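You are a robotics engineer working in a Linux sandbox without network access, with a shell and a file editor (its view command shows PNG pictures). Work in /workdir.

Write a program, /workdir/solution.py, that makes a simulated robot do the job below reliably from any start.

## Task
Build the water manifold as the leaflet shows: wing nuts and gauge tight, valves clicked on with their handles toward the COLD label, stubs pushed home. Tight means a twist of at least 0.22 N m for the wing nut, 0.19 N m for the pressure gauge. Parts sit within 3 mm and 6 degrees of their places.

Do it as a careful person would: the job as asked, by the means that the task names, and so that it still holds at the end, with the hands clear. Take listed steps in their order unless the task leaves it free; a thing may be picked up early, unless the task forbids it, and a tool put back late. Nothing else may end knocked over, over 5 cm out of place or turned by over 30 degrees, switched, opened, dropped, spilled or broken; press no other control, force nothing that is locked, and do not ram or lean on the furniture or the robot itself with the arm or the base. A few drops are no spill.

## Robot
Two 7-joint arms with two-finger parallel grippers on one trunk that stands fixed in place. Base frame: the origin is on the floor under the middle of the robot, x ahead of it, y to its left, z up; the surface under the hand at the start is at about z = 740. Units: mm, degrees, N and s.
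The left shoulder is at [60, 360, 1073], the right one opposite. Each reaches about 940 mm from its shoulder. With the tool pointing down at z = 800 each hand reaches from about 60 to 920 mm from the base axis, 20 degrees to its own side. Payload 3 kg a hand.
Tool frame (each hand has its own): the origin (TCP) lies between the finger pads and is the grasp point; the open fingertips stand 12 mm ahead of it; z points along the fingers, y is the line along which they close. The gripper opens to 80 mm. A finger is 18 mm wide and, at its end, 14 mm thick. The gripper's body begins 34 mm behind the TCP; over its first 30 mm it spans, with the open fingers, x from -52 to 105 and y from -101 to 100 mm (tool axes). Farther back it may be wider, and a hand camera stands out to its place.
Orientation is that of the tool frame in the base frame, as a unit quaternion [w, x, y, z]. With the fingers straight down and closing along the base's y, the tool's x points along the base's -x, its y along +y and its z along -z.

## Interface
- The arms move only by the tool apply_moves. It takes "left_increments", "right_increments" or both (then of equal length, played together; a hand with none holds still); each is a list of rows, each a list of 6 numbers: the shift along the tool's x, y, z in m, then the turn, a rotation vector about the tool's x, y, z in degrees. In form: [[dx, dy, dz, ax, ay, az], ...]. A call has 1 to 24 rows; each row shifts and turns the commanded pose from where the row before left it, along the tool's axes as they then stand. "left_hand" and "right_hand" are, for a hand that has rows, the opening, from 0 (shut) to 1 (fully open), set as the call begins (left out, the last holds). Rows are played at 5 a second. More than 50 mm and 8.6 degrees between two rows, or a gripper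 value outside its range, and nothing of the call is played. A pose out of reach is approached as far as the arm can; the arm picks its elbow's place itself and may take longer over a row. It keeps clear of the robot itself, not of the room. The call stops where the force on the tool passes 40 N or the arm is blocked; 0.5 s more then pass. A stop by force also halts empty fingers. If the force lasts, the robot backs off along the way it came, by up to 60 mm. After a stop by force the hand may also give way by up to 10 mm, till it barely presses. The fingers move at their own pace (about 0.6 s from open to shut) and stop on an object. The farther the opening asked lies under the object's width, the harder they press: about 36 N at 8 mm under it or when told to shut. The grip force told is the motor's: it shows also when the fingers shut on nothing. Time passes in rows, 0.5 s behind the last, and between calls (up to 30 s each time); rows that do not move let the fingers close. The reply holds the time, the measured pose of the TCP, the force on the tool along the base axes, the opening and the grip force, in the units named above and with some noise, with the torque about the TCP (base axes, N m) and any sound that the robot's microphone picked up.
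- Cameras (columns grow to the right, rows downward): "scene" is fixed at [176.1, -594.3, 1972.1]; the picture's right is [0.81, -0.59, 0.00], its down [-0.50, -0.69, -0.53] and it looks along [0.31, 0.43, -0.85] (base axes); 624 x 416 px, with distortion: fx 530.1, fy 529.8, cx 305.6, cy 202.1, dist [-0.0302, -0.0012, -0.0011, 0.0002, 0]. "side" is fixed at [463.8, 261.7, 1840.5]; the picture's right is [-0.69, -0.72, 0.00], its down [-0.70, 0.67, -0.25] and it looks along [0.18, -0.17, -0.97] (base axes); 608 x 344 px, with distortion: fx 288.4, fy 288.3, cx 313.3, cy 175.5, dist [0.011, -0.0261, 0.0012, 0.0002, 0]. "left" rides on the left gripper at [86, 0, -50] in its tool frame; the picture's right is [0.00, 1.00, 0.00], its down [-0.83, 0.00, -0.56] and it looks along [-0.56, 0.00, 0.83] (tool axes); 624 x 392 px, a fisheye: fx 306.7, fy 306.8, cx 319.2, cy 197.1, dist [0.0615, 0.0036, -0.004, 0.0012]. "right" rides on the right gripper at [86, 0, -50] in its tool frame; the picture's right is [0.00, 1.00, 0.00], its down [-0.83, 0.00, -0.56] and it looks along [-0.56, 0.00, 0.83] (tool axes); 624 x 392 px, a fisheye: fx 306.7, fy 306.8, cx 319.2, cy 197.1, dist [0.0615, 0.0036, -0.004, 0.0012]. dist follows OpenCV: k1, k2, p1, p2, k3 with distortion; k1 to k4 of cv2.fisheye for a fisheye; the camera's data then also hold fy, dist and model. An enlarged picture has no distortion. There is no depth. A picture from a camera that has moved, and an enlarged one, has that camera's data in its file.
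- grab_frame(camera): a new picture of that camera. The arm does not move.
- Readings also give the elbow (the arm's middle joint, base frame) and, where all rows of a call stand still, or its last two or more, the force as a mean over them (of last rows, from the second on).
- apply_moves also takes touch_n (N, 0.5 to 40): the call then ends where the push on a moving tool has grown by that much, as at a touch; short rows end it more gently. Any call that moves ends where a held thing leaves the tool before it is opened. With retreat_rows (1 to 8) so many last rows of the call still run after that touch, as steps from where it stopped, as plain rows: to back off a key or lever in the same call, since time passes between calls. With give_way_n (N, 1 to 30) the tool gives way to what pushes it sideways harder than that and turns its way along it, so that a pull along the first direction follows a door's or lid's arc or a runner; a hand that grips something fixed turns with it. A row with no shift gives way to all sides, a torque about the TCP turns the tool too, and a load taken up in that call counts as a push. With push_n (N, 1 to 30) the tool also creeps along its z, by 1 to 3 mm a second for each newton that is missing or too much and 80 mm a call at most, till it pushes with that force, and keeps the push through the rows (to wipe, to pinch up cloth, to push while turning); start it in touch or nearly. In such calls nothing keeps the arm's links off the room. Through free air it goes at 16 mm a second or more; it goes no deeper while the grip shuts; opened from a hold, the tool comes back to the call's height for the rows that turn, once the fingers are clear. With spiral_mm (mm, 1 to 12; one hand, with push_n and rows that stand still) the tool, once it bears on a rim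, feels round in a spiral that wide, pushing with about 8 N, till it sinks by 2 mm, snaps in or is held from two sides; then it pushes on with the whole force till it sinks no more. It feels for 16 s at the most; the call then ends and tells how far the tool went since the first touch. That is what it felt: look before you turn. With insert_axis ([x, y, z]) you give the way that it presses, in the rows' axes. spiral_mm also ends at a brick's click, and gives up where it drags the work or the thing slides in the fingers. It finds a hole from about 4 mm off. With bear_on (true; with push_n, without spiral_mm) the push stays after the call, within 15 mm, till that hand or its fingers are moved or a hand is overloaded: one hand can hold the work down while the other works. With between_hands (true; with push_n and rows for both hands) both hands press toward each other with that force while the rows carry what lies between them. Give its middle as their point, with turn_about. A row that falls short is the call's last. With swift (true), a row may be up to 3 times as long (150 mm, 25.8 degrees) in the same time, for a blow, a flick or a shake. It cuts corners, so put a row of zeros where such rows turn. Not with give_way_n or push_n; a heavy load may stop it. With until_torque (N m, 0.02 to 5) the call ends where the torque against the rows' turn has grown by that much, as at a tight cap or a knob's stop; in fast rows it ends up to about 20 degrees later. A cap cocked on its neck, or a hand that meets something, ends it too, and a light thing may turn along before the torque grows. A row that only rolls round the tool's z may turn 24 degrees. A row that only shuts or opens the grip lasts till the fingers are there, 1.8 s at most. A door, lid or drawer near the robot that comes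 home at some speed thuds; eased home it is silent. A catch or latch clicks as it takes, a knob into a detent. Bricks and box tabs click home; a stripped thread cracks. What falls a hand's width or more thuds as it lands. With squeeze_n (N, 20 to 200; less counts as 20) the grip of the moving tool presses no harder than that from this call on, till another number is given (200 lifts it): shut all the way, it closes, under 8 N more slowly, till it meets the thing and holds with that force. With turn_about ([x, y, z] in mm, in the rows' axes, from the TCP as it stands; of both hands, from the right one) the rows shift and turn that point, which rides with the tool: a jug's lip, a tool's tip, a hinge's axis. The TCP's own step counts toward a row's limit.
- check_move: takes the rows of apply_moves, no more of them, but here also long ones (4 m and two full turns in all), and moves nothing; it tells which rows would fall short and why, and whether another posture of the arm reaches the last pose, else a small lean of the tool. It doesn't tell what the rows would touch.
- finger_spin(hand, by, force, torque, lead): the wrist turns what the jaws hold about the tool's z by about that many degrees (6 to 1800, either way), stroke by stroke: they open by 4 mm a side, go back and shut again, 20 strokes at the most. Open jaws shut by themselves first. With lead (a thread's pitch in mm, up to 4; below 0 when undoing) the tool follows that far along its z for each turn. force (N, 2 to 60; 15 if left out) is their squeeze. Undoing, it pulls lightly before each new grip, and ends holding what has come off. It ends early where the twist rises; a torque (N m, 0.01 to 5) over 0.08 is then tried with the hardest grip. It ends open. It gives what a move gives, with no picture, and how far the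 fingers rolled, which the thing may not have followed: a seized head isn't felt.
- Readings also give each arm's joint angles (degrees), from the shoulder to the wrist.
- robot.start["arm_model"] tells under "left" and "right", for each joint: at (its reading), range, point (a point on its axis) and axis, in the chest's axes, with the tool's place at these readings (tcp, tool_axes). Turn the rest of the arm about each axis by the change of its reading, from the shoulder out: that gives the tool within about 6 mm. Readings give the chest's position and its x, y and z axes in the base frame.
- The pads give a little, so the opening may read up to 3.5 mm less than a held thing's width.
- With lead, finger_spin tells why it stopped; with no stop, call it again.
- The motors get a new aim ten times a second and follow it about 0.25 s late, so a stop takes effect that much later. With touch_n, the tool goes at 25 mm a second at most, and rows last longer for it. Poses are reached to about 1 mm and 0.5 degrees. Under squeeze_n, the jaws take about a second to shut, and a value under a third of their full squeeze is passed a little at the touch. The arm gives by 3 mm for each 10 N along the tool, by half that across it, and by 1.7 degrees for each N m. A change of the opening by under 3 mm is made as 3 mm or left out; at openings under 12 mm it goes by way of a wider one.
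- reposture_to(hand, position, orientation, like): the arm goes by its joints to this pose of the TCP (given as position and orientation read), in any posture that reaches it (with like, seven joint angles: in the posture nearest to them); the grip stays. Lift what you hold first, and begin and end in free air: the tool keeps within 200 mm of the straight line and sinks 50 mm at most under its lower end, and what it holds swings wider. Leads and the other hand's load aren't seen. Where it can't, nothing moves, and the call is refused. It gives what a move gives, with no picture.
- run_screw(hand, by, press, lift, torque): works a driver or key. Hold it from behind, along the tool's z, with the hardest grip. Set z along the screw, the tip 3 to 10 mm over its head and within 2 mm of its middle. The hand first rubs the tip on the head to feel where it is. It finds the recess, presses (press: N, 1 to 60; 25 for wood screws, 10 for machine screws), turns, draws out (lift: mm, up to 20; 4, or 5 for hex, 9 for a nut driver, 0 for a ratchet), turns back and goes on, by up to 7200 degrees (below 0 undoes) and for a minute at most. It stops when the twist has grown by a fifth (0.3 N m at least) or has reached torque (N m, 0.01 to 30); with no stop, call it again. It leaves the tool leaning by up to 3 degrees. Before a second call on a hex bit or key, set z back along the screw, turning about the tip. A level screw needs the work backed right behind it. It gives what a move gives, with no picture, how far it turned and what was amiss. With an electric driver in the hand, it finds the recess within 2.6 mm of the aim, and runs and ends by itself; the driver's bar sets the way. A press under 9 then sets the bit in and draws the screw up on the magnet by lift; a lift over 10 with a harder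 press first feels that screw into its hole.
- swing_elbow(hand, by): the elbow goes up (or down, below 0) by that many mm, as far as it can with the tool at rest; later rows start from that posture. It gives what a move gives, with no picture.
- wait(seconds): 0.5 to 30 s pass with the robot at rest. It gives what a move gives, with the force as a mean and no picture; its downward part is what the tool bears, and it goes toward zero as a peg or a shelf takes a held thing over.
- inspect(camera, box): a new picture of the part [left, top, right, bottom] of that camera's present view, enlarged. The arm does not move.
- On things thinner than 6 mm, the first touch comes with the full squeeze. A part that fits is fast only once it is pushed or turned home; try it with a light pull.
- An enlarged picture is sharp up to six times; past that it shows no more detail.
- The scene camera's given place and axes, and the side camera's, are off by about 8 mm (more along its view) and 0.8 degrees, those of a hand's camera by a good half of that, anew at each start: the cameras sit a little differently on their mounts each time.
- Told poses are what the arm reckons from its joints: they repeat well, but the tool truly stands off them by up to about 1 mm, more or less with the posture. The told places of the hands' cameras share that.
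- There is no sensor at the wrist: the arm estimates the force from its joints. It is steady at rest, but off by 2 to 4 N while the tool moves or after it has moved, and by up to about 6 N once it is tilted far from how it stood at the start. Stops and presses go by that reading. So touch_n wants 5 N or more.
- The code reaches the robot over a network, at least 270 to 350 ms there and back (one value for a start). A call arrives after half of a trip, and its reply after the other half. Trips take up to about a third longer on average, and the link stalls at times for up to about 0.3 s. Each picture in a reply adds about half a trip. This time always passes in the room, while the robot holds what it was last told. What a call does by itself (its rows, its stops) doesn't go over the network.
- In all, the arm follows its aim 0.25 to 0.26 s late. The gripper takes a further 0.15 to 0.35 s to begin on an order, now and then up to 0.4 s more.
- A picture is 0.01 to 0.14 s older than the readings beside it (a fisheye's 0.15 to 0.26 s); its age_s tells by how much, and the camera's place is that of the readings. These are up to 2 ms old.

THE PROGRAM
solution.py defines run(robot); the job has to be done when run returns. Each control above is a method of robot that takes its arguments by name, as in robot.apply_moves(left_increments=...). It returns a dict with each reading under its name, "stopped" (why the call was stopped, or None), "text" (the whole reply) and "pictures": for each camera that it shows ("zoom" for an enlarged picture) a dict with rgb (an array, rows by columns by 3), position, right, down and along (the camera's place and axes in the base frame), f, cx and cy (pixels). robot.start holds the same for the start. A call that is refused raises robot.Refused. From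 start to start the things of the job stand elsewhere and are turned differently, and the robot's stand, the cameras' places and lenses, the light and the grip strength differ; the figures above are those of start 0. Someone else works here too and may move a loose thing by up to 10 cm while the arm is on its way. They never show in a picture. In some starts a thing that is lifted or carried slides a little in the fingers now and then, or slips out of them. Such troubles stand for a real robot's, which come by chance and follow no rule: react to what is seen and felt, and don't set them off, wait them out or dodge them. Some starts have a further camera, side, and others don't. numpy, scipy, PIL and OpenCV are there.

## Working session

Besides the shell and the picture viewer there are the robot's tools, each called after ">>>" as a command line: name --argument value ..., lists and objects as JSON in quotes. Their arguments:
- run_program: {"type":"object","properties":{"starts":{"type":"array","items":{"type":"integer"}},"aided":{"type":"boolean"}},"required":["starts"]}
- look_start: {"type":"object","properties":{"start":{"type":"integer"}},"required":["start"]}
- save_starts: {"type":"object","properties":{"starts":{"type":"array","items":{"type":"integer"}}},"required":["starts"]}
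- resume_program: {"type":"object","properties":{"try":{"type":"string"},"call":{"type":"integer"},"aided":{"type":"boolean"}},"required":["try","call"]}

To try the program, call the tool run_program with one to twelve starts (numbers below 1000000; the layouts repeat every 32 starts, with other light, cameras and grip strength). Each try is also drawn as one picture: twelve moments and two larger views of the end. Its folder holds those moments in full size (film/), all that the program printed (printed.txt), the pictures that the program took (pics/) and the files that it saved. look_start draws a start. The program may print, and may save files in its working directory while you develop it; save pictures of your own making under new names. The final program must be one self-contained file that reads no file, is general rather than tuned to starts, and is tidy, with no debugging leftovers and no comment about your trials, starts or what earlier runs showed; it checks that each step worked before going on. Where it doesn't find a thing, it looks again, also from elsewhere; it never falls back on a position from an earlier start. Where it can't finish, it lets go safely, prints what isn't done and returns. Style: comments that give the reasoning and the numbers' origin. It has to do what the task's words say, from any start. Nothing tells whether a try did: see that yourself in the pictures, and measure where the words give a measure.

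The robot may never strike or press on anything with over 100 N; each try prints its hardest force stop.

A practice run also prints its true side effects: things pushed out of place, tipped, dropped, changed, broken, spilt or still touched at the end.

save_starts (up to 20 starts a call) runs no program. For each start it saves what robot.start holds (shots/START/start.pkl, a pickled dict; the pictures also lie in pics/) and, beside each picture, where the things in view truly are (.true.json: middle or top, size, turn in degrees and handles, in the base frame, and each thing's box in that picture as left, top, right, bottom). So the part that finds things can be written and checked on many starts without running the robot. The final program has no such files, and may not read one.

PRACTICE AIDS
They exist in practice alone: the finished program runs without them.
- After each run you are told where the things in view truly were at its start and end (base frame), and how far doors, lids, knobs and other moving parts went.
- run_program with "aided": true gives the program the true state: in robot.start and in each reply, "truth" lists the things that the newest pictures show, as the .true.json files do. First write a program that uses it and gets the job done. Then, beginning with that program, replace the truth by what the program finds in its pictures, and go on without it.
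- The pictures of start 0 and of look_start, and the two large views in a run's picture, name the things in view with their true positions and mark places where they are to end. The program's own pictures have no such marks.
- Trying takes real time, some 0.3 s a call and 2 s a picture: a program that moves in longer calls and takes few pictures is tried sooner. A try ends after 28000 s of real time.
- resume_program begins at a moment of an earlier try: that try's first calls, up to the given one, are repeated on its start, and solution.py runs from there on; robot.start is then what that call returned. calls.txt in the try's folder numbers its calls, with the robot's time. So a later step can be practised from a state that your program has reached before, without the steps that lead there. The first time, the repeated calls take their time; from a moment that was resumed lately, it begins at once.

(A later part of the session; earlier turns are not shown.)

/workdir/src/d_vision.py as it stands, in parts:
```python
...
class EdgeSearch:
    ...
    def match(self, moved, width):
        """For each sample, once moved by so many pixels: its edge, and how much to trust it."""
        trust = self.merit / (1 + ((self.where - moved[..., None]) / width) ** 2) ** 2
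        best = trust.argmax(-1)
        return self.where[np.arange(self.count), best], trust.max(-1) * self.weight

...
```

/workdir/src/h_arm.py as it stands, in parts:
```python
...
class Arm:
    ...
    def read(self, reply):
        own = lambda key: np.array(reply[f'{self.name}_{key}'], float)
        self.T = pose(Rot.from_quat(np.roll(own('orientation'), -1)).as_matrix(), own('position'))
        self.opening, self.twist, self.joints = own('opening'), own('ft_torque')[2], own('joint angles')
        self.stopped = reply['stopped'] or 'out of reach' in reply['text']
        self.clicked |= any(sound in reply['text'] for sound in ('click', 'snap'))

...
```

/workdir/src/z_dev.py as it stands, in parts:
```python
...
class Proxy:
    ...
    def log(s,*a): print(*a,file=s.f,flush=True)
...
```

```bash
cd /workdir && cat src/i_plan.py src/g_kin.py
```

```text
# ---------------------------------------------------------------------------------------------
# Room to move. The hand comes to everything from straight above, so a map of heights is enough.
# ---------------------------------------------------------------------------------------------

def lattice(corners, spacing):
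    """Points on the faces of a box."""
    low, high = corners.min(0), corners.max(0)
    axes = [np.linspace(a, b, int(np.ceil((b - a) / spacing)) + 1) for a, b in zip(low, high)]
    points = np.array(list(itertools.product(*axes)))
    return points[((points == low) | (points == high)).any(1)]


@functools.cache
def finger_points(opening):
    return np.vstack([lattice(corners, 5 if corners[:, 2].max() > 0 else 10)
                      for corners in finger_corners(opening)])


# The gripper's body, its plug, its camera with the stalk, and the last link, as the pictures show them.
BODY = np.vstack([lattice(box(20, 102, (-64, -34)), 15), lattice(box(31, 102, (-100, -64)), 26),
                  lattice(box((-52, -30), 16, (-83, -48)), 20), lattice(box((80, 106), 14, (-78, -49)), 15),
                  lattice(box((30, 80), 10, (-100, -70)), 25), lathe((48, -112), (50, -150), sides=12)])
BODY_CORNERS = np.vstack([lattice(box(20, 102, (-34, -34)), 52), box(31, 102, (-100, -100))[::2],
                          [[106, 0, -49], [-52, 0, -48]]])


class Relief:
    """The height of things over the bench on a 2 mm grid."""
    STEP, LOW, SIZE = 2, np.array([150, -850]), np.array([600, 848])

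    def __init__(self, things, under=None):
        heights = np.full(self.SIZE, TABLE, np.float32) if under is None else under.grown[0].copy()
        for thing in things:
            for hull in thing.shape.hulls:
                self._raise(heights, hull, thing.T)
        self.grown = {0: heights}

    def _raise(self, heights, hull, T):
        corners = apply(T, hull.points)
        (i, j), (k, m) = self.cells(corners.min(0)), self.cells(corners.max(0)) + 1
        x, y = np.meshgrid(np.arange(i, k), np.arange(j, m), indexing='ij')
        planes = np.unique(hull.equations.round(4), axis=0) @ inv(T)
        # Along each vertical, the piece lies under all its upper faces and over all its lower ones.
        room = -(np.stack([x, y], -1) * self.STEP + self.LOW) @ planes[:, :2].T - planes[:, 3] + 0.3
        bound = room / np.where(np.abs(planes[:, 2]) < 1e-4, 1e-4, planes[:, 2])
        upper = planes[:, 2] > -1e-4
        top, bottom = bound[..., upper].min(-1), bound[..., ~upper].max(-1)
        heights[i:k, j:m] = np.maximum(heights[i:k, j:m], np.where(top >= bottom, top, 0))

    def cells(self, points):
        return np.clip((points[..., :2] - self.LOW) / self.STEP, 0, self.SIZE - 1).round().astype(int)

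    def height(self, points, margin):
        """The greatest height within margin mm of the points."""
        if margin not in self.grown:
            shape = cv2.MORPH_ELLIPSE if margin < 20 else cv2.MORPH_RECT
            disc = cv2.getStructuringElement(shape, (2 * margin // self.STEP + 1,) * 2)
            self.grown[margin] = cv2.dilate(self.grown[0], disc)
        cells = self.cells(points)
        return self.grown[margin][cells[..., 0], cells[..., 1]]

    def above(self, points, margin):
        """By how much the lowest of each set of points clears it."""
        return (points[..., 2] - self.height(points, margin)).min(-1)

    def balls_above(self, middles):
        """The same for balls as thick as the arm's links, 55 mm in radius."""
        cells = self.cells(middles) // 4
        return (middles[..., 2] - self._ball_floor[cells[..., 0], cells[..., 1]]).min(-1)

    def _ball_floor(self):
        squares = 55 ** 2 - np.add.outer(*[(4 * self.STEP * np.arange(-6, 7)) ** 2] * 2)
        coarse = cv2.dilate(self.grown[0], np.ones((7, 7)))[2::4, 2::4]
        return grey_dilation(coarse, footprint=squares > 0, structure=np.sqrt(np.abs(squares)))


# ---------------------------------------------------------------------------------------------
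# Choosing how to hold a thing, and where to take it
# ---------------------------------------------------------------------------------------------

MOST_LEAN = 58  # beyond this the gripper's body meets the bench
HOME = shift(600, 0, TABLE)


class Holds:
    """Ways to hold one thing: the tool's poses in the room and in the thing's frame, the widths
    between the fingers, how far they open for it, and the costs."""

    def __init__(self, picks, tools, widths, openings, costs):
        self.picks, self.tools, self.widths, self.openings, self.costs = picks, tools, widths, openings, costs

    def __getitem__(self, index):
        return Holds(*(values[index] for values in vars(self).values()))

    def __len__(self):
        return len(self.costs)

    def charged(self, costs):
        """With these costs added, the cheapest first, and without the impossible ones."""
        costs = self.costs + costs
        order = np.argsort(costs, kind='stable')[:np.isfinite(costs).sum()]
        return Holds(self.picks, self.tools, self.widths, self.openings, costs)[order]

    def unique(self):
        """Of the picks that leave the thing alike in the hand, the cheapest."""
        keys = (self.tools[:, :3] * [20, 20, 20, 0.5] + 0.3).round().reshape(-1, 12) + 0
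        return self[np.sort(np.unique(keys, axis=0, return_index=True)[1])]

    def fitting(self, kind, T, lean, slip=0):
        """Those with which the thing can be put down at T, were it alone on the bench. A push may
        make the pads slip, so the fingers can ask for some room below."""
        leans = lean_of(T @ self.tools)
        holds = self.charged(np.where(leans < lean, (leans / 35) ** 2, np.inf))
        return holds.charged(crowding(shift(z=-slip) @ T @ holds.tools, holds.openings, Relief([Thing(kind, T)])))


def finger_room(tools, openings, relief, margin=2):
    room = np.zeros(len(tools))
    for opening in np.unique(openings):
        chosen = np.broadcast_to(openings == opening, room.shape)
        room[chosen] = relief.above(apply(tools[chosen], finger_points(opening)), margin)
    return room


def crowding(tools, openings, relief):
    """The cost of poses for the lack of room about them; endless where the hand would touch."""
    body = apply(tools, BODY)
    fits = (finger_room(tools, openings, relief) > 0.9) & (relief.above(body, 6) > 3)
    return np.where(fits, 2 * ramp(relief.above(body, 16), 20, 0), np.inf)


def holds_on(thing, around, slews=(0,)):
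    """The holds that a thing offers where it lies, among the things of the relief around, with the
    fingers askew by these angles."""
    kind, relief = thing.kind, Relief([thing], around)
    picks, lies, values = [np.zeros((0, 4, 4))], [np.zeros((0, 4, 4))], []
    for pinch, slew in itertools.product(kind.pinches, slews):
        frame = thing.T @ pinch.frame
        upright = abs(frame[2, 2]) > 0.97
        swings = shift(*frame[:3, 3]) @ turn('z', [slew / 2, slew]) @ shift(*-frame[:3, 3])
        if slew and (not pinch.aligns or upright and pinch.sides is ROUND
                     or around.above(apply(swings @ thing.T, thing.shape.skin[:200]), 0).min() < -4):
            continue
        if pinch.sides is ROUND and not upright:
            frame = frame @ turn('z', heading(frame[2, :3]))        # so that one way to close is level
        frames = swings[1] @ frame @ turn('z', pinch.sides)
        poses = (frames[np.abs(frames[:, 2, 1]) < 0.45, None] @ turn('y', range(0, 360, 5))).reshape(-1, 4, 4)
        poses = poses[lean_of(poses) < MOST_LEAN]
        # Askew, the 18 mm wide fingers have to open further.
        opening = min((pinch.opening + 18 * abs(np.sin(np.radians(slew)))) / np.cos(np.radians(slew)), 80)
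        picks.append(poses)
        lies.append(np.broadcast_to(swings[1] @ thing.T, poses.shape))
        values += [(pinch.width, opening, pinch.cost + abs(slew) / 25)] * len(poses)
    picks, lies, (widths, openings, costs) = np.vstack(picks), np.vstack(lies), np.reshape(values, (-1, 3)).T
    # To clear what lies below, the hand may stay higher as long as the pads still cover the pinch.
    lift = np.maximum(2 - finger_room(picks, openings, relief), 0)
    covered = (lift * np.abs(picks[:, 2, 0]) < 6.5) & (lift * -picks[:, 2, 2] < 9)
    picks = shift(z=lift) @ picks
    holds = Holds(picks, inv(lies) @ picks, widths, openings, costs + lift / 6)[covered]
    holds = holds.charged(crowding(holds.picks, holds.openings, relief) + (lean_of(holds.picks) / 40) ** 2
                          + (finger_room(holds.picks, holds.openings, around, 6) < 0) + 8 * np.abs(holds.picks[:, 2, 1]))
    # A thing counts as turned in any way in which it looks the same; a round one with its y across the jaws.
    if kind.round:
        holds.tools = turn('z', 90 - heading(holds.tools[:, :3, 1])) @ holds.tools
    twins = turn('z', [0, 180]) if kind.round else kind.twins
    k, twin = np.indices((len(holds), len(twins))).reshape(2, -1)
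    holds = holds[k]
    holds.tools = twins[twin] @ holds.tools
    return holds


def rough_holds(thing, around):
    """Holds that will do to draw a thing along: the open fingers shut on whatever they get of it,
    or, less surely, the shut ones lean and bear on its middle with an edge."""
    leaning = lambda lean, x, z: shift(*thing.middle) @ turn('z', ROUND) @ turn('y', lean) @ DOWN @ shift(x, 0, z)
    wide = np.vstack([leaning(lean, x, 0) for lean in range(-45, 46, 5) for x in (0, -7, 7, -14, 14)])
    wide = shift(z=2.5 - finger_room(wide, 70, around)) @ wide
    caught = (np.abs(apply(inv(wide) @ thing.T, thing.shape.skin[:200])) < [7, 35, 9]).all(2).sum(1)
    costs = np.where(caught > 4, 4 - 4 * caught / (caught.max() + 1), np.inf)
    shut = np.vstack([leaning(lean, 9 * np.sign(lean), -12) for lean in (25, -25, 12, -12, 40, -40)])
    shut = shift(z=-finger_room(shut, 0, Relief([thing]), 0)) @ shut
    costs = np.r_[costs + crowding(wide, 70, Relief([thing], around)),
                  6 + np.abs(lean_of(shut) - 25) / 10 + crowding(shift(z=2) @ shut, 0, around)]
    picks, openings = np.vstack([wide, shut]), np.repeat([70, 0], [len(wide), len(shut)])
    return Holds(picks, inv(thing.T) @ picks, openings, openings, costs).charged(0)


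@functools.cache
def bare_holds(kind, rest):
    return holds_on(Thing(kind, HOME @ kind.puts[rest]), Relief([])).unique()


class Move:
    """One arm takes a thing at the pose pick, and brings it to end: into its seat, or else onto the bench."""

    def __init__(self, arm, thing, hold, end, seat, cost):
        self.arm, self.thing, self.end, self.seat, self.cost = arm, thing, end, seat, cost
        self.pick, self.hold, self.width, self.opening = hold.picks, hold.tools, hold.widths, hold.openings


class Planner:
    """Plans for one thing, with all else staying as it is. Where no single move seats it, it is set
    down and taken anew; what each pose on the bench is worth is worked out backward from the seat."""
    PAIRS = 20000       # of a hold and a pose, the most that are weighed at a time
    # How often it is set down, and how far askew the fingers may come at first; the surest way first.
    WAYS = [(0, [0]), (1, [0]), (2, [0]), (1, [25, -25, 50, -50]), (2, [25, -25, 50, -50])]

    def __init__(self, scene, arms, thing, seat=None):
        self.scene, self.arms, self.thing, self.kind, self.seat = scene, arms, thing, thing.kind, seat
        self.around = Relief(scene.without(thing))
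        self.goal = scene.board.T @ seat.place if seat else thing.T
        self.places, self.worth = functools.cache(self._places), functools.cache(self._worth)

    def plan(self, ways=WAYS, step=np.eye(4)):
        """The first move of the best plan, in the first of these ways that will do; if asked, for
        the thing after a step along the bench."""
        for stops, slews in ways:
            holds, moves = self.untried(holds_on(Thing(self.kind, step @ self.thing.T), self.around, slews)), []
            for arm in self.arms:
                own = holds.charged(arm.reach.strain(holds.picks, self.around) + arm.way(arm.aim, holds.picks))
                for options in self.onward(arm, own.unique(), stops, self.kind.puts) if len(own) else []:
                    moves += self.best(arm, *options, None if stops else self.seat)
            if moves:
                return min(moves, key=lambda move: move.cost)

    def aside(self, arm):
        """A pose on the bench for the thing as it is held."""
        holds = Holds(arm.aim[None], arm.hold[None], *np.full((3, 1), arm.opening + PLAY))
        moves = [move for rest in range(len(self.kind.puts))
                 for move in self.best(arm, *self.onto_bench(arm, holds, rest, self.places(rest)[1]), None)]
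        return min(moves, key=lambda move: move.cost).end if moves else None

    def drag(self):
        """Where the thing cannot be taken as it lies: an arm, its pose and opening for drawing the
        thing along the bench, and a short step after which it can be taken."""
        thing, relief = self.thing, Relief([self.thing], self.around)
        rough = self.untried(rough_holds(thing, self.around))
        options = [(arm, rough.charged(arm.reach.strain(rough.picks, relief))[:60]) for arm in self.arms]
        outline = apply(thing.T, thing.shape.skin[:150])
        ways = sorted(apply(turn('z', range(0, 360, 20)), [1, 0, 0]), key=lambda way: way @ (thing.middle - HOME[:3, 3]))
        for length, way in itertools.product((60, 100, 30), ways):
            path, step = outline + np.linspace(10, length + 8, 12)[:, None, None] * way, shift(*length * way)
            if self.around.height(path, 2).max() > TABLE or not self.scene.bench(*path[-1].T[:2], 20).all():
                continue
            able = []
            for arm, holds in options:
                ends = [shift(*share * length * way + UP) @ holds.picks for share in (0.33, 0.67, 1)]
                holds = holds.charged(np.max([arm.reach.strain(tools, self.around)
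                                              + crowding(tools, holds.openings, self.around) for tools in ends], 0))
                able += [(holds.costs[0], arm, holds[0])] if len(holds) else []
            if able and self.plan(step=step):
                _, arm, hold = min(able, key=lambda option: option[0])
                return arm, thing, hold.picks, hold.openings, step

    def untried(self, holds):
        """A pick like one that has failed is liked less, and after two failures left out."""
        failures = sum(norm((holds.picks - failed)[:, :3] * [30, 30, 30, 1]).max(1) < 12 for failed in self.scene.failed)
        return holds.charged(np.where(failures < 2, 3 * failures, np.inf))

    def best(self, arm, holds, ends, costs, seat):
        """The best move among these pairs of a pose and a hold, in a list, after a closer look at the room."""
        costs = costs + holds.costs + arm.way(holds.picks, ends[:, None] @ holds.tools)
        e, k = np.unravel_index(np.argsort(costs, None)[:min(200, np.isfinite(costs).sum())], costs.shape)
        costs = costs[e, k] + crowding(ends[e] @ holds.tools[k], holds.openings[k], self.around)
        return [Move(arm, self.thing, holds[k[i]], ends[e[i]], seat, costs[i])
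                for i in np.argsort(costs)[:1] if np.isfinite(costs[i])]

    def onward(self, arm, holds, stops, puts):
        """For each way in which the held thing can be put down next: the holds that allow it, the
        thing's poses there, and for each pair of these the cost from there to the end."""
        if not stops:
            return [self.into_seat(arm, holds)]
        return [self.onto_bench(arm, holds, rest, self.worth(rest, stops - 1)) for rest in range(len(puts))]

    def into_seat(self, arm, holds):
        seat, ends = self.seat, self.goal @ turn('z', self.seat.turns)
        holds = holds.fitting(self.kind, self.goal, seat.lean, seat.slip)[:self.PAIRS // 4 // len(ends)]
        tools = ends[:, None] @ holds.tools
        costs = arm.reach.strain(tools, self.around) + seat.blindness(self.scene.board, tools)
        able = np.isfinite(costs)
        tools, openings = tools[able], np.broadcast_to(holds.openings, able.shape)[able]
        # The camera has to see the place where the part goes in.
        mouth = apply(self.goal, [0, 0, seat.depth + 4])
        eyes = apply(shift(z=seat.depth + 10) @ tools, CAMERA[:3, 3])
        sight = mouth + np.linspace(0.25, 1, 20)[:, None] * (eyes[:, None] - mouth)
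        costs[able] += (crowding(shift(z=-seat.slip) @ tools, openings, self.around)
                        + (finger_room(tools, openings, self.around, 6) < 0) + 2 * (self.around.above(sight, 6) < 0))
        return holds, ends, costs

    def onto_bench(self, arm, holds, rest, worth):
        able = np.isfinite(worth)
        ends = self.places(rest)[0][able] @ HOME @ self.kind.puts[rest]
        holds = holds.fitting(self.kind, HOME @ self.kind.puts[rest], MOST_LEAN)[:self.PAIRS // max(len(ends), 1)]
        return holds, ends, worth[able, None] + self.effort(arm, ends[:, None] @ holds.tools)

    def effort(self, arm, tools):
        """The arm's strain, with a rough look at the room for its hand."""
        costs = arm.reach.strain(tools, self.around)
        able = np.isfinite(costs)
        costs[able] += np.where(self.around.above(apply(tools[able], BODY_CORNERS), 26) > 0, 0, np.inf)
        return costs

    def _worth(self, rest, stops):
        """For each of the places, the least cost of seating the thing from there."""
        places, detours = self.places(rest)
        worth = np.full(detours.shape, np.inf)
        for arm in self.arms:
            for holds, _, costs in self.onward(arm, bare_holds(self.kind, rest), stops, self.kind.rests):
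                holds = holds.charged(costs.min(0, initial=np.inf))[:self.PAIRS // max(detours.size, 1)]
                if len(holds):
                    costs = holds.costs + self.effort(arm, places[:, :, None] @ holds.picks)
                    best = holds[costs.argmin(2).ravel()]
                    room = crowding(places.reshape(-1, 4, 4) @ best.picks, best.openings, self.around)
                    worth = np.minimum(worth, costs.min(2) + room.reshape(worth.shape))
        if self.kind.round and abs(self.kind.puts[rest][2, 2]) > 0.99:
            worth[:] = worth.min(1, keepdims=True)
        return worth + detours + 4 * (rest >= len(self.kind.rests))

    def _places(self, rest):
        """Steps from HOME to bare places well apart from each other, in all turns; and what it costs
        to go by them, endless where the thing has no room."""
        points = np.array(list(itertools.product(range(380, 800, 15), range(-600, 601, 15), [TABLE])), float)
        points = points[self.scene.bench(*points.T[:2], 80) & (self.around.height(points, 50) <= TABLE)]
        # A roomy place is preferred, and one from which the thing has not had to be moved before.
        detour = ((norm((points - self.goal[:3, 3])[:, :2]) + norm((points - self.thing.middle)[:, :2])) / 500
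                  + (self.around.height(points, 70) > TABLE)
                  + sum(2 * (norm((points - place)[:, :2]) < 40) for place in self.thing.places))
        spots, left = [], detour.copy()
        while len(spots) < 12 and np.isfinite(left).any():
            spots.append(left.argmin())
            left[norm(points - points[spots[-1]]) < 60 + 5 * len(spots)] = np.inf
        places = pose(p=points[spots])[:, None] @ turn('z', range(0, 360, 20)) @ inv(HOME)
        outline = apply(places @ HOME @ self.kind.puts[rest], self.kind.shape.skin[:80])
        return places, np.where(self.around.height(outline, 30).max(2) <= TABLE, detour[spots, None], np.inf)


# ---------------------------------------------------------------------------------------------
# Reach
# ---------------------------------------------------------------------------------------------

def roll_of(T):
    """The turn about the vertical that, with the least possible lean added, gives a tool's pose."""
    x, y = T[..., :3, 0], T[..., :3, 1]
    return np.degrees(np.arctan2(-x[..., 1] - y[..., 0], y[..., 1] - x[..., 0]))


def lean_of(T):
    return np.degrees(np.arccos(np.clip(-T[..., 2, 2], -1, 1)))


class Reach:
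    """What one arm can reach with its elbow up. The measures are taken from the arm's model: two
    links, whose joints' axes are cranked against them, and a wrist behind and beside the TCP."""
    UPPER, FORE, CRANKS, BEHIND, BESIDE = 326.6, 392.8, np.radians([14.6, 12.1]), 207, 88

    def __init__(self, start, hand):
        model = start['arm_model'][hand]
        self.side = 1 if hand == 'left' else -1
        self.shoulder = start['chest position'] + np.array(model['point'][0]) @ start['chest axes']
        self.lo, self.hi = np.transpose(model['range'])
        self.middle = (self.lo[6] + self.hi[6]) / 2

    def stretch(self, tools, rise=0):
        """The least distance from the shoulder to the wrist, with the tool raised by rise mm."""
        gap, z = tools[..., :3, 3] + rise * UP - self.shoulder, tools[..., :3, 2]
        return np.hypot(norm(np.cross(gap, z)) - self.BESIDE, dot(gap, z) - self.BEHIND)

    def spans(self, tools):
        """Whether the elbow has play both ways at these poses, and where the hand comes from above."""
        low, high = self.stretch(tools), self.stretch(tools, 110)
        return (np.minimum(low, high) > 245) & (low < 712) & (high < 715)

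    def middle_roll(self, points):
        """The tool's roll at which the last joint is about in mid-range."""
        return heading(points - self.shoulder) + self.side * self.middle

    def winding(self, tools):
        """How far the tool is rolled from there."""
        return wrap(roll_of(tools) - self.middle_roll(tools[..., :3, 3]))

    def posture(self, tools):
        """The places of elbow and wrist, the wrist's bend and the last joint's angle. The wrist lies
        on that side of the tool from which the forearm comes; a few rounds settle which that is."""
        z = tools[..., :3, 2]
        crosswise = lambda v: v - dot(v, z)[..., None] * z
        root = tools[..., :3, 3] - self.BEHIND * z - self.shoulder
        out = unit(crosswise(root * [1, 1, 0]))
        corner = lambda a, b, d: np.arccos(np.clip((a * a + d * d - b * b) / (2 * a * d), -1, 1))
        for _ in range(5):
            wrist = root - self.BESIDE * out
            d, level = norm(wrist), unit(wrist * [1, 1, 0])
            toward = lambda slope: np.sin(slope)[..., None] * level + np.cos(slope)[..., None] * UP
            slope = np.arccos(wrist[..., 2] / d)
            forearm = toward(slope + corner(self.FORE, self.UPPER, d) + self.CRANKS[1])
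            out = unit(crosswise(forearm) + 0.15 * out)
        elbow = self.UPPER * toward(slope - corner(self.UPPER, self.FORE, d))
        bend = np.degrees(np.arctan2(dot(forearm, out), dot(forearm, z)))
        last = self.side * np.degrees(np.arctan2(-dot(out, tools[..., :3, 1]), -dot(out, tools[..., :3, 0])))
        rough = self.middle + self.side * self.winding(tools)
        # Where the tool leans out past the forearm, the wrist is bent the other way.
        miss = wrap(last - rough)
        return elbow + self.shoulder, wrist + self.shoulder, np.where(np.abs(miss) < 70, bend, -bend), rough + miss

    def headroom(self, tools, elbow, wrist, relief):
        """How far the wrist and the forearm, as a row of balls, stay above the things. The wrist's
        motor stands 80 mm to the inner side; the elbow that the arm picks may swing it by 25 degrees
        round the tool."""
        root = apply(tools, [0, 0, -self.BEHIND])
        back, inward = unit(wrist - root), self.side * unit(np.cross(wrist - root, tools[..., :3, 2]))
        motors = [root + np.hypot(self.BESIDE, 80) * (np.cos(a) * back + np.sin(a) * inward)
                  for a in np.arctan2(80, self.BESIDE) + np.radians([0, -25, 25])]
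        forearm = [start + share * (elbow - start)
                   for start, share in ((motors[0], 0.17), (motors[0], 0.33), (wrist, 0.5), (wrist, 0.7))]
        return relief.balls_above(np.stack([root, (root + wrist) / 2, wrist, *motors, *forearm], -2))

    def strain(self, tools, relief):
        """How awkward the tool poses are, endless where they cannot be had. The arm picks its own
        elbow, so the last joint keeps a reserve; with a straight wrist its angle is anyone's guess."""
        costs, near = np.full(tools.shape[:-2], np.inf), self.spans(tools)
        tools = tools[near]
        elbow, wrist, bend, last = self.posture(tools)
        reserve, stretch = np.minimum(last - self.lo[6], self.hi[6] - last), norm(wrist - self.shoulder)
        room = self.headroom(tools, elbow, wrist, relief)
        cost = (2 * ramp(reserve, 50, 20) ** 2 + 2 * ramp(bend, 25, 5) ** 2 + 2 * ramp(room, 25, 0) ** 2
                + 3 * ramp(stretch, 660, 712) ** 2 + 3 * ramp(stretch, 340, 260) ** 2)
        # The trunk stands about the base's axis.
        able = (room > 3) & (norm(wrist[..., :2]) > 230) & (reserve > 20) & (bend > 5) & (stretch < 712)
        costs[near] = np.where(able, cost, np.inf)
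        return costs
```

```bash
cd /workdir && cat src/z_dev.py tools/rec.py tools/lg.sh tools/ed.py tools/build.sh; cat /tmp/pull.py; tools/lg.sh 032_start105 495 560
```

```text
# ---- development logging (not part of the final program) ----
import pickle,re,time,traceback,os
np.set_printoptions(precision=1,suppress=True,linewidth=200)
CAP_SETBACKS,CAP_T,RESUME=5,2300,None
KINDS={k.name:k for k in [BOARD,LEAFLET,RACK,STRAP,NUT,GAUGE,PEG_BOARD,STAND,*MANIFOLD.values(),*VALVE.values(),*STUB.values()]}
def six(A,B): return offset(A,B)*[1,1,1,57.3,57.3,57.3]
class Abort(Exception): pass
class Proxy:
    def __init__(s,r):
        s.r,s.start,s.Refused,s.n,s.t,s.rec,s.f=r,r.start,r.Refused,0,r.start['t'],[],open('log.txt','w');s.job=None;s.cpu=time.process_time()
    def log(s,*a): print(*a,file=s.f,flush=True)
    def __getattr__(s,name):
        def call(**k):
            cpu=time.process_time()-s.cpu;s.n+=1
            if s.t>CAP_T: raise Abort('time')
            r=getattr(s.r,name)(**k);s.t=r.get('t',s.t)
            if name=='inspect':
                s.log('#%d cpu %.1f pic %s %s'%(s.n,cpu,k['camera'],k['box']));s.rec.append((s.n,name,k,dump(s.job)))
            else:
                h=k.get('hand') or ('left' if 'left_increments' in k else 'right');rows=np.array(k.get(h+'_increments',[[0]*6]))
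                odd=[p[:260] for p in r['text'].split('\n') if not re.match(r'(left|right)_|chest|t:|stops so far',p)]
                s.log(('#%d cpu %.1f t %.1f '+name*(name!='apply_moves')+'%s n%d d%.0f a%.0f')%(s.n,cpu,s.t,h[0],len(rows),1000*norm(rows[:,:3]).sum(),norm(rows[:,3:]).sum()),
                      {a.replace(h+'_',''):np.round(b,2).tolist() for a,b in k.items() if 'incr' not in a and a!='hand'} or '','p',np.array(r[h+'_position']),'F',np.array(r[h+'_wrist_force']),'Mz %.2f o %.1f'%(r[h+'_ft_torque'][2],r[h+'_opening']),
                      'q',np.round(r[h+'_joint angles']).astype(int).tolist(),*odd)
                s.rec.append((s.n,name,k,{a:b for a,b in r.items() if a!='pictures'}))
            s.cpu=time.process_time();return r
        return call
def dump(J):
    th=J.scene.things;ix=lambda t:th.index(t) if t in th else None
    return dict(things=[(t.kind.name,t.T,t.give) for t in th],seats=[(ix(x.thing),x.fast) for x in sum(J.steps,[])],surveys=J.surveys,
                arms=[(a.mount,a.wood,a.aim,ix(a.load),a.hold,a.opening) for a in J.arms],bench=J.scene.bench and [c.cell_contents for c in J.scene.bench.__closure__ or []])
def restore(J,d):
    th=J.scene.things=[Thing(KINDS[n],T,g) for n,T,g in d['things']];J.surveys=d['surveys']
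    for x,(i,fast) in zip(sum(J.steps,[]),d['seats']):
        x.fast=fast
        if i is not None: x.thing=th[i];J.scene.board.riders.append(th[i])
    for a,(a.mount,a.wood,a.aim,i,a.hold,a.opening) in zip(J.arms,d['arms']): a.load=None if i is None else th[i]
    if d['bench']:
        into,size=d['bench']
        J.scene.bench=lambda x,y,margin=0:(np.abs(apply(into,np.stack(np.broadcast_arrays(x,y,0),-1))[...,:2])<np.array(size)/2-margin).all(-1)
def run(robot):
    global refined
    if 'arm_model' not in robot.start or not robot.start.get('pictures',{}).get('left'):
        st=pickle.load(open(f'/workdir/runs/{RESUME[0]}/start.pkl','rb'));robot.start={**st,**robot.start,'pictures':st['pictures']}
    pickle.dump(robot.start,open('start.pkl','wb'))
    R=Proxy(robot);J=R.job=Job(R);states={};quiet=[0];count=[0];brief=[]
    if RESUME and R.t>0: restore(J,pickle.load(open(f'/workdir/runs/{RESUME[0]}/rec.pkl','rb'))[1][RESUME[1]]);R.n=RESUME[1]
    plain=refined
    def refined(thing,views,others,reaches):
        T=thing.T;r=plain(thing,views,others,reaches)
        if not quiet[0]: R.log('      fit %s %s q %.2f e %.2f'%(thing.kind.name,reaches,r[0],edge_score(thing,views,others) if thing.kind is BOARD else 0),six(T@shift(*thing.shape.middle),thing.T@shift(*thing.shape.middle)))
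        return r
    def name(a):
        if isinstance(a,Move): return '%s %s at %s lean %.0f/%.0f to %s %s cost %.1f'%(a.arm.name,a.thing.kind.name,a.thing.middle,lean_of(a.pick),lean_of(a.end@a.hold),a.end[:3,3],a.seat.name if a.seat else 'bench',a.cost)
        return getattr(a,'name','')
    def trace(m):
        f=getattr(J,m)
        def g(*a,**k):
            if m=='advance': states[R.n]=dump(J)
            R.log('==',m,'@%d t %.0f'%(R.n,R.t),*[name(x) for x in a]);quiet[0]+=m=='survey'
            if m in('insert','set_down','drag','swivel','tighten','press','survey'): brief.append('%s@%.0f'%(m[:3],R.t))
            try: return f(*a,**k)
            except Setback as e:
                if not hasattr(e,'seen'):
                    e.seen=1;count[0]+=1;R.log('!! SETBACK',e);print('at call %d t %.0f'%(R.n,R.t),end=' ')
                    if count[0]>CAP_SETBACKS: raise Abort(str(e))
                raise
            finally:
                quiet[0]-=m=='survey'
                if m=='survey':
                    for t in J.scene.things: R.log('   ',t.kind.name,t.middle,'tilt %.0f'%angle(t.T[:3,2],UP))
                    R.log('    missing',[k.name for k in J.scene.missing()],'mounts',[six(np.eye(4),x.mount) for x in J.arms])
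        setattr(J,m,g)
    for m in('advance','survey','pick','set_down','drag','swivel','insert','press','push','tighten','free_hand','see_loose','see_seated','see_load','line_up'):
        if hasattr(J,m): trace(m)
    try: experiment(J,R) if 'experiment' in globals() else J.run()
    except Abort as e: print('ABORT',e)
    except Exception: traceback.print_exc(file=R.f);print(traceback.format_exc()[-600:])
    pickle.dump((R.rec,states),open('rec.pkl','wb'))
    print('end t %.0f calls %d setbacks %d done %d/17'%(R.t,R.n,count[0],sum(x.done for x in sum(J.steps,[]))))
import sys;ARGS=sys.argv[1:];sys.argv=sys.argv[:1]
exec(open('/workdir/tools/fake.py').read())
_R={}
def rec(run):
    if run not in _R: _R[run]=pickle.load(open(f'/workdir/runs/{run}/rec.pkl','rb'))
    return _R[run]
def state(d):
    th=[Thing(KINDS[n],T,g) for n,T,g in d['things']];b=[t for t in th if t.kind is BOARD]
    for i,f in d['seats']:
        if i is not None: b[0].riders.append(th[i])
    return th
def shot(run,n):
    """view, things (as believed before), things (as believed at the next dump), index of the load"""
    R,S=rec(run);_,_,k,d=[r for r in R if r[0]==n][0];f=sorted(glob.glob(f'/workdir/runs/{run}/pics/*_zoom.png'),key=lambda f:int(f.split('/')[-1].split('_')[0]))[::-1][sum(r[1]=='inspect' and r[0]>n for r in R)][:-4]
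    p=json.load(open(f+'.json'));p['rgb']=cv2.imread(f+'.png')[...,::-1].copy()
    a=A(k['camera']);m=d['arms'][k['camera']=='right'];a.mount,a.wood,_,a.load,a.hold,a.opening=m
    nxt=sorted([(r[0]-.5,r[3]) for r in R if r[1]=='inspect' and r[0]>n]+[(c,s) for c,s in S.items() if c>=n],key=lambda x:x[0])
    return View(p,a),state(d),state(nxt[0][1]) if nxt else None
def pics(run,pat):
    """picture numbers whose following log lines match"""
    out=[];n=None;ctx=''
    for l in open(f'/workdir/runs/{run}/log.txt'):
        if l.startswith('==') and not l.startswith('== see_load'): ctx=l
        if l.startswith('#') and ' pic ' in l: n=int(l.split()[0][1:]);c=ctx
        elif n and l.startswith('      fit') and re.search(pat,c+l,re.S): out.append((n,c.split()[1],l.split('fit ')[1].split(' (')[0]));n=None
    return out
import re
#!/bin/bash
# lg.sh RUN FROM TO : condensed log
awk -v a=$2 -v b=$3 '/^#/{n=substr($1,2)+0} n>=a&&n<=b' /workdir/runs/$1/log.txt | sed -E "s/(left|right) joints allow a turn about the tool's z of: \[[^]]*\]//; s/stopped in row ([0-9]+) \((left|right) hand\): the /STOP\1 /; s/; the commanded pose.*//; s/ on the tool changed by as much as was asked| grew by the amount asked//; s/cpu 0\.[0-9] //; s/ e 0.00//; s/[{}']//g; s/ +/ /g; s/-0\. /0 /g; s/\. / /g" | grep -v "^== \(advance\|line_up\|see_load\|see_seated\)\| pic " | ( [ -z "$Q" ] && sed -E 's/ q \[[^]]*\]//' || cat ) | cut -c1-200
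def sub(f,a,b,n=1):
    f='/workdir/'+f;s=open(f).read();assert a in s,(f,a);open(f,'w').write(s.replace(a,b) if n==0 else s.replace(a,b,n))
def between(f,a,b,new):
    f='/workdir/'+f;s=open(f).read();i=s.index(a);j=s.index(b,i);open(f,'w').write(s[:i]+new+s[j:])
A,B,C,D,E,F,G,H,I,J,Z=['src/%s.py'%x for x in'a_geo b_shape c_parts d_vision e_things f_search g_kin h_arm i_plan j_job z_dev'.split()]
#!/bin/bash
# usage: build.sh OUT [extra files]
cd /workdir; out=$1; shift; cat $(ls src/[a-w]_*.py) "$@" > $out
def experiment(J,R):
    push=J.push;n={}
    def tested(arm,most):
        push(arm,most)
        k=arm.load and arm.load.kind.name.split()[-1]
        if k and n.get(k,0)<1 and (k=='stub' or arm.clicked and R.start['right_position'][0]%2<1):
            n[k]=1;R.log('PULL TEST',k);T=arm.aim;arm.rest(3)
            for d in [3]*(8 if k=='stub' else 5): arm.play(arm.rows([shift(z=d)@arm.aim],1.5)+[[0.]*6]*3)
            for d in [3]*(9 if k=='stub' else 5): arm.play(arm.rows([shift(z=-d)@arm.aim],1.5)+[[0.]*6]*3)
            arm.clicked=k!='stub';push(arm,most)
    J.push=tested;J.run()
#495 t 1190.4 l n6 d10 a0 touch_n: 13.0 p [403.3 89.2 851.5] F [ 1.9 -2.7 -1.7] Mz 0.26 o 22.5 STOP5 force
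#496 t 1192.8 l n11 d21 a0 touch_n: 26 p [403.3 89.3 847.2] F [ 1.3 -1.5 0.8] Mz 0.19 o 22.5 heard: snap STOP8 force
#497 t 1194.2 l n1 d0 a0 hand: 0.41 p [402.6 90.4 846.7] F [-0.7 1.1 0.5] Mz 0.14 o 32.7 
#498 t 1195.8 l n4 d40 a0 p [402.6 90.1 887.1] F [-2.3 -0.2 -1.5] Mz -0.02 o 32.7 
 fit board (6, 3) q 0.43 e 0.61 [-0.2 -0.2 -0.2 0.3 0.2 0 ]
 fit blue valve (5, 2) q 0.46 [ 0.6 -0.6 1.2 0.3 -2.5 4.8]
== swivel @499 t 1196 cold valve 3
#500 t 1200.6 l n14 d9 a101 hand: 1.0 p [402.2 89.5 887.5] F [0 0.6 1.2] Mz 0.16 o 79.8 
 fit board (6, 3) q 0.46 e 0.64 [-0.3 -0.9 0.1 0.1 0.3 -0.1]
 fit blue valve (5, 2) q 0.54 [ 0.4 0.1 -0.1 0.2 1.3 -0.5]
#502 t 1205.4 l n6 d40 a0 touch_n: 8, hand: 0.42 p [402.2 89.2 847.4] F [1.3 0.6 1.3] Mz 0.13 o 33.6 
#503 t 1206.8 l n1 d0 a0 hand: 0.0 p [402.2 89.2 847.5] F [1.5 0.6 1.5] Mz 0.12 o 23.2 
#504 t 1207.8 l n1 d0 a4 p [401.9 89 847.5] F [ 0 -0.3 1.8] Mz 0.09 o 23.0 
#505 t 1209.0 l n1 d0 a0 hand: 0.41 p [401.9 89 847.5] F [0.6 0.1 1.8] Mz 0.14 o 32.9 
#506 t 1210.7 l n4 d40 a0 p [402.1 89.3 886.7] F [ 0.7 0.1 -1.3] Mz 0.11 o 32.9 
 fit board (6, 3) q 0.47 e 0.65 [ 0.2 0 0.2 0.1 0.3 0 ]
 fit blue valve (5, 2) q 0.53 [-0.5 -0.1 -0.1 0.2 -0.1 3.7]
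== swivel @507 t 1211 cold valve 3
#508 t 1213.9 l n3 d1 a4 hand: 1.0 p [401.9 89.1 887.7] F [ 0.5 -0.5 -0.8] Mz 0.13 o 80.0 
 fit board (6, 3) q 0.47 e 0.64 [ 0.2 -0.2 0.1 0.1 0.3 0 ]
 fit blue valve (5, 2) q 0.54 [-0.2 0.2 0.1 0.3 0 0 ]
#510 t 1218.8 l n6 d40 a0 touch_n: 8, hand: 0.42 p [401.9 89.7 846.8] F [1 0.2 1.2] Mz 0.15 o 34.0 
#511 t 1220.2 l n1 d0 a0 hand: 0.0 p [402.2 89.8 846.9] F [1.5 0.8 0.8] Mz 0.13 o 23.2 
#512 t 1221.2 l n1 d0 a4 p [402.1 89.6 846.9] F [0 0.4 0.5] Mz 0.03 o 23.0 
#513 t 1222.4 l n1 d0 a0 hand: 0.41 p [401.9 89.5 846.9] F [-0.5 0.4 0.5] Mz 0.06 o 32.9 
#514 t 1224.0 l n4 d40 a0 p [402 89.3 886.2] F [ 0.2 0 -0.8] Mz -0.10 o 32.9 
 fit board (6, 3) q 0.47 e 0.65 [0.3 0 0.1 0.1 0.3 0 ]
 fit blue valve (5, 2) q 0.53 [-0.6 -0.1 0 0.5 -0.2 3.5]
== swivel @515 t 1224 cold valve 3
#516 t 1226.7 l n3 d1 a4 hand: 1.0 p [401.8 89.4 887.4] F [ 0.6 -0.4 -0.7] Mz -0.02 o 79.8 
 fit board (6, 3) q 0.46 e 0.64 [ 0.2 -0.2 0.3 0.1 0.3 0 ]
 fit blue valve (5, 2) q 0.52 [-0.3 -0.1 -0.1 0.5 -0.2 0.4]
#518 t 1231.7 l n6 d41 a0 touch_n: 8, hand: 0.42 p [402.4 89.5 847 ] F [0.9 0 1.3] Mz 0.05 o 34.5 
#519 t 1233.1 l n1 d0 a0 hand: 0.0 p [402.4 89.5 847 ] F [0.9 0 1.3] Mz 0.05 o 23.2 
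#520 t 1234.1 l n1 d0 a4 p [402.2 89.6 847 ] F [0.7 0.1 2 ] Mz 0.04 o 23.0 
#521 t 1235.3 l n1 d0 a0 hand: 0.41 p [402.3 89.6 847 ] F [ 1.2 -0.1 2 ] Mz 0.08 o 32.9 
#522 t 1236.9 l n4 d40 a0 p [402.5 89.6 886.7] F [-0.2 -0.1 -0.3] Mz 0.10 o 32.9 
 fit board (6, 3) q 0.46 e 0.65 [-0.1 0.2 0.4 0.1 0.3 0 ]
 fit blue valve (5, 2) q 0.53 [-0.4 0 0.3 0.4 0.3 3.7]
== swivel @523 t 1237 cold valve 3
#524 t 1240.1 l n3 d1 a4 hand: 1.0 p [401.9 88.8 887 ] F [ 0.6 -0.3 -0.1] Mz 0.10 o 80.0 
 fit board (6, 3) q 0.47 e 0.65 [ 0.3 -0.3 0.3 0.1 0.3 0 ]
 fit blue valve (5, 2) q 0.54 [-0.1 0 -0.2 0.4 0.3 0.6]
#526 t 1245.1 l n6 d40 a0 touch_n: 8, hand: 0.42 p [402.1 89 847.3] F [-0.8 1 0 ] Mz 0.14 o 33.6 
#527 t 1246.5 l n1 d0 a0 hand: 0.0 p [402 89 847.1] F [-1.1 1 0 ] Mz 0.12 o 23.2 
#528 t 1247.5 l n1 d0 a4 p [401.9 88.8 847.1] F [ 0.1 0.6 -0.2] Mz 0.05 o 23.0 
#529 t 1249.0 l n1 d0 a0 hand: 0.41 p [401.9 88.8 847.1] F [ 0.1 0.5 -0.2] Mz 0.11 o 32.9 
#530 t 1250.6 l n4 d40 a0 p [401.9 89.4 887.1] F [ 0.3 0.5 -2 ] Mz 0.12 o 32.9 
 fit board (6, 3) q 0.47 e 0.66 [0.1 0 0.2 0.1 0.3 0 ]
 fit blue valve (5, 2) q 0.54 [-0.6 -0.2 0.1 0.4 -0.1 4 ]
== swivel @531 t 1251 cold valve 3
#532 t 1253.7 l n3 d1 a5 hand: 1.0 p [402.6 89.6 886.6] F [ 0.1 0.9 -0.8] Mz 0.04 o 79.6 
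 fit board (6, 3) q 0.47 e 0.65 [ 0.4 -0.2 0.1 0.1 0.3 -0.1]
 fit blue valve (5, 2) q 0.54 [-0.2 -0.1 -0.1 0.4 -0.1 0.2]
#534 t 1258.7 l n6 d40 a0 touch_n: 8, hand: 0.42 p [402.1 89.5 846.5] F [1.6 0.1 0.6] Mz 0.02 o 34.3 
#535 t 1260.1 l n1 d0 a0 hand: 0.0 p [402.2 89.4 846.6] F [2.2 0.3 0.9] Mz -0.01 o 23.2 
#536 t 1261.1 l n1 d0 a4 p [402.1 89.6 846.6] F [0.5 0 0.8] Mz 0.02 o 23.0 
#537 t 1262.5 l n1 d0 a0 hand: 0.41 p [402.5 89 846.9] F [0.2 0.1 0.9] Mz 0.11 o 32.9 
#538 t 1264.2 l n4 d40 a0 p [401.9 88.8 886.4] F [ 0.3 1.4 -0.4] Mz -0.04 o 32.9 
 fit board (6, 3) q 0.46 e 0.65 [-0.2 0.2 0.4 0.1 0.3 0.1]
 fit blue valve (5, 2) q 0.50 [-0.5 -0.2 0.3 0.6 0.1 4 ]
== swivel @539 t 1264 cold valve 3
#540 t 1266.9 l n3 d1 a4 hand: 1.0 p [401.7 89.7 887.5] F [ 0.4 0.7 -0.3] Mz 0.08 o 80.0 
 fit board (6, 3) q 0.47 e 0.65 [ 0.5 -0.3 0.1 0.1 0.3 -0.1]
 fit blue valve (5, 2) q 0.54 [-0.2 -0.2 -0.1 0.6 0.1 0.6]
#542 t 1271.8 l n6 d41 a0 touch_n: 8, hand: 0.42 p [402.7 89.1 847 ] F [-0.5 0.7 2 ] Mz 0.10 o 34.0 
#543 t 1273.2 l n1 d0 a0 hand: 0.0 p [402.5 89.1 847.2] F [-2 1.4 2.8] Mz 0.03 o 23.2 
#544 t 1274.2 l n1 d0 a5 p [402.1 88.9 847.5] F [-1.4 0.8 1.5] Mz -0.09 o 22.8 
#545 t 1275.6 l n1 d0 a0 hand: 0.41 p [402.1 88.9 847.5] F [-0.1 0.9 1.3] Mz -0.01 o 32.7 
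#546 t 1277.2 l n4 d40 a0 p [402.1 88.9 886.9] F [-0.5 0.1 -1.3] Mz 0.08 o 32.7 
 fit board (6, 3) q 0.47 e 0.66 [ 0.2 0 0.2 0.1 0.3 0 ]
 fit blue valve (5, 2) q 0.54 [-0.5 -0.2 0.3 0.3 0.2 4.8]
== swivel @547 t 1277 cold valve 3
#548 t 1279.9 l n3 d0 a5 hand: 1.0 p [403.1 89.4 887.2] F [ 0.1 -0.2 -1.2] Mz 0.18 o 80.0 
 fit board (6, 3) q 0.47 e 0.64 [ 0.3 -0.3 0 0.1 0.3 -0.1]
 fit blue valve (5, 2) q 0.53 [-0.1 0 0 0.3 0.2 0.3]
#550 t 1285.0 l n6 d41 a0 touch_n: 8, hand: 0.42 p [401.6 89.2 847.4] F [0.3 1.1 1.6] Mz 0.13 o 33.6 
#551 t 1286.4 l n1 d0 a0 hand: 0.0 p [401.5 89.2 847.3] F [-0.1 0.9 2 ] Mz 0.11 o 23.0 
#552 t 1287.6 l n2 d0 a5 p [401.5 88.9 847.4] F [-0.2 0.6 1.2] Mz 0.00 o 22.8 
#553 t 1289.0 l n1 d0 a0 hand: 0.41 p [401.1 89.7 847.1] F [0.1 0.4 1 ] Mz 0.10 o 32.7 
#554 t 1290.6 l n4 d40 a0 p [401 89.6 886.4] F [ 0.8 -0.5 -2.5] Mz 0.07 o 32.7 
 fit board (6, 3) q 0.47 e 0.65 [-0.2 0.2 0.4 0.1 0.3 0.1]
 fit blue valve (5, 2) q 0.52 [-0.9 0 -0.1 -0.4 -0.8 5 ]
== swivel @555 t 1291 cold valve 3
#556 t 1293.8 l n3 d1 a5 hand: 1.0 p [402.3 89.3 887.5] F [ 0.5 0.5 -0.8] Mz 0.06 o 80.0 
 fit board (6, 3) q 0.47 e 0.65 [ 0.5 0 0.3 0.1 0.3 0 ]
 fit blue valve (5, 2) q 0.53 [-0.5 0.3 -0.1 -0.3 -0.7 0.1]
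#558 t 1299.0 l n6 d41 a0 touch_n: 8, hand: 0.42 p [402.6 89.1 846.6] F [0.2 0.3 0.7] Mz 0.20 o 33.8 
#559 t 1300.8 l n1 d0 a0 hand: 0.0 p [402.4 89.1 846.8] F [0.4 0.3 0.6] Mz 0.14 o 23.0 
#560 t 1302.0 l n2 d0 a5 p [402.1 89.3 846.8] F [-1.9 0.7 0.8] Mz 0.12 o 22.5 
```

```bash
cd /workdir && for r in runs/031_* runs/032_*; do echo $r; python3 - $r <<'E'
import sys,re
L=open(sys.argv[1]+'/log.txt').read().split('\n')
i=0;out=[]
for i,l in enumerate(L):
    if l.startswith('== swivel'):
        j=i+1;a=None;fits=[]
        while j<len(L) and not L[j].startswith('== advance') and not L[j].startswith('!!'):
            m=re.match(r'#\d+ cpu \S+ t \S+ . n\d+ d0 a([1-9]\d*)  p',L[j])
            if m: a=m.group(1)
            if 'fit' in L[j] and 'valve' in L[j]: fits.append(L[j].split()[-1].strip(']') or L[j].split()[-2])
            j+=1
        out.append((l.split()[2],' '.join(l.split()[-3:]),a,fits))
for o in out: print(o)
E
done 2>&1 | cut -c1-120 | head -90
```

```text
runs/031_start72
runs/031_start74
runs/031_start84
runs/031_start93
runs/032_start105
('@458', 'cold valve 2', '4', ['-0.1', '-1.5'])
('@499', 'cold valve 3', '4', ['-0.5', '3.7'])
('@507', 'cold valve 3', '4', ['0.', '3.5'])
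('@515', 'cold valve 3', '4', ['0.4', '3.7'])
('@523', 'cold valve 3', '4', ['0.6', '4.'])
('@531', 'cold valve 3', '4', ['0.2', '4.'])
('@539', 'cold valve 3', '5', ['0.6', '4.8'])
('@547', 'cold valve 3', '5', ['0.3', '5.'])
('@555', 'cold valve 3', '5', ['0.1', '5.'])
('@563', 'cold valve 3', '5', ['0.4', '6.'])
('@571', 'cold valve 3', '6', ['-0.4', '5.4'])
('@579', 'cold valve 3', '6', ['0.4', '5.2'])
('@587', 'cold valve 3', '5', ['0.3', '5.7'])
('@595', 'cold valve 3', '6', ['0.', '5.3'])
('@603', 'cold valve 3', '6', ['0.3', '5.7'])
('@611', 'cold valve 3', '5', ['-0.3', '5.4'])
('@619', 'cold valve 3', '6', ['0.2', '6.1'])
('@627', 'cold valve 3', '5', ['-0.6', '5.5'])
('@660', 'cold valve 3', '7', ['1.', '4.6'])
('@669', 'cold valve 3', '5', ['0.3', '4.5'])
('@677', 'cold valve 3', '5', ['0.5', '4.7'])
('@685', 'cold valve 3', '5', ['0.2', '5.3'])
('@693', 'cold valve 3', '5', ['-0.2', '5.3'])
('@701', 'cold valve 3', '5', ['-0.3', '5.7'])
('@709', 'cold valve 3', '6', ['-0.2', '6.1'])
('@717', 'cold valve 3', '5', ['-0.7', '5.9'])
('@725', 'cold valve 3', '6', ['0.1', '5.9'])
('@733', 'cold valve 3', '6', ['-0.1', '6.1'])
('@741', 'cold valve 3', '6', ['-0.1', '5.8'])
('@749', 'cold valve 3', '6', ['-0.2', '5.6'])
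('@757', 'cold valve 3', '5', ['-0.3', '6.2'])
('@765', 'cold valve 3', '6', ['-0.1', '5.2'])
('@773', 'cold valve 3', '6', ['1.1', '5.1'])
('@781', 'cold valve 3', '5', ['0.2', '6.1'])
('@789', 'cold valve 3', '6', ['-0.5', '6.3'])
('@797', 'cold valve 3', '6', ['0.2', '4.9'])
('@805', 'cold valve 3', '5', ['0.3', '4.9'])
('@813', 'cold valve 3', '5', ['0.1', '5.4'])
('@821', 'cold valve 3', '5', ['0.1', '5.5'])
('@829', 'cold valve 3', '5', ['-0.2', '5.6'])
('@837', 'cold valve 3', '6', ['0.1', '6.'])
('@845', 'cold valve 3', '6', ['-0.4', '5.9'])
('@853', 'cold valve 3', '5', ['-0.5', '5.9'])
('@861', 'cold valve 3', '6', ['0.2', '5.6'])
('@869', 'cold valve 3', '6', ['0.2', '5.6'])
('@877', 'cold valve 3', '6', ['0.3', '5.9'])
('@885', 'cold valve 3', '6', ['-0.3', '5.8'])
('@893', 'cold valve 3', '6', ['0.', '5.2'])
('@901', 'cold valve 3', '6', ['0.5', '5.8'])
('@934', 'cold valve 3', '6', ['0.4', '1.'])
runs/032_start72
('@456', 'cold valve 2', '7', ['-0.8', '0.3'])
('@502', 'cold valve 3', '7', ['0.4', '-0.4'])
runs/032_start84
('@374', 'hot valve 1', '4', ['0.7', '3.5'])
runs/032_start93
```

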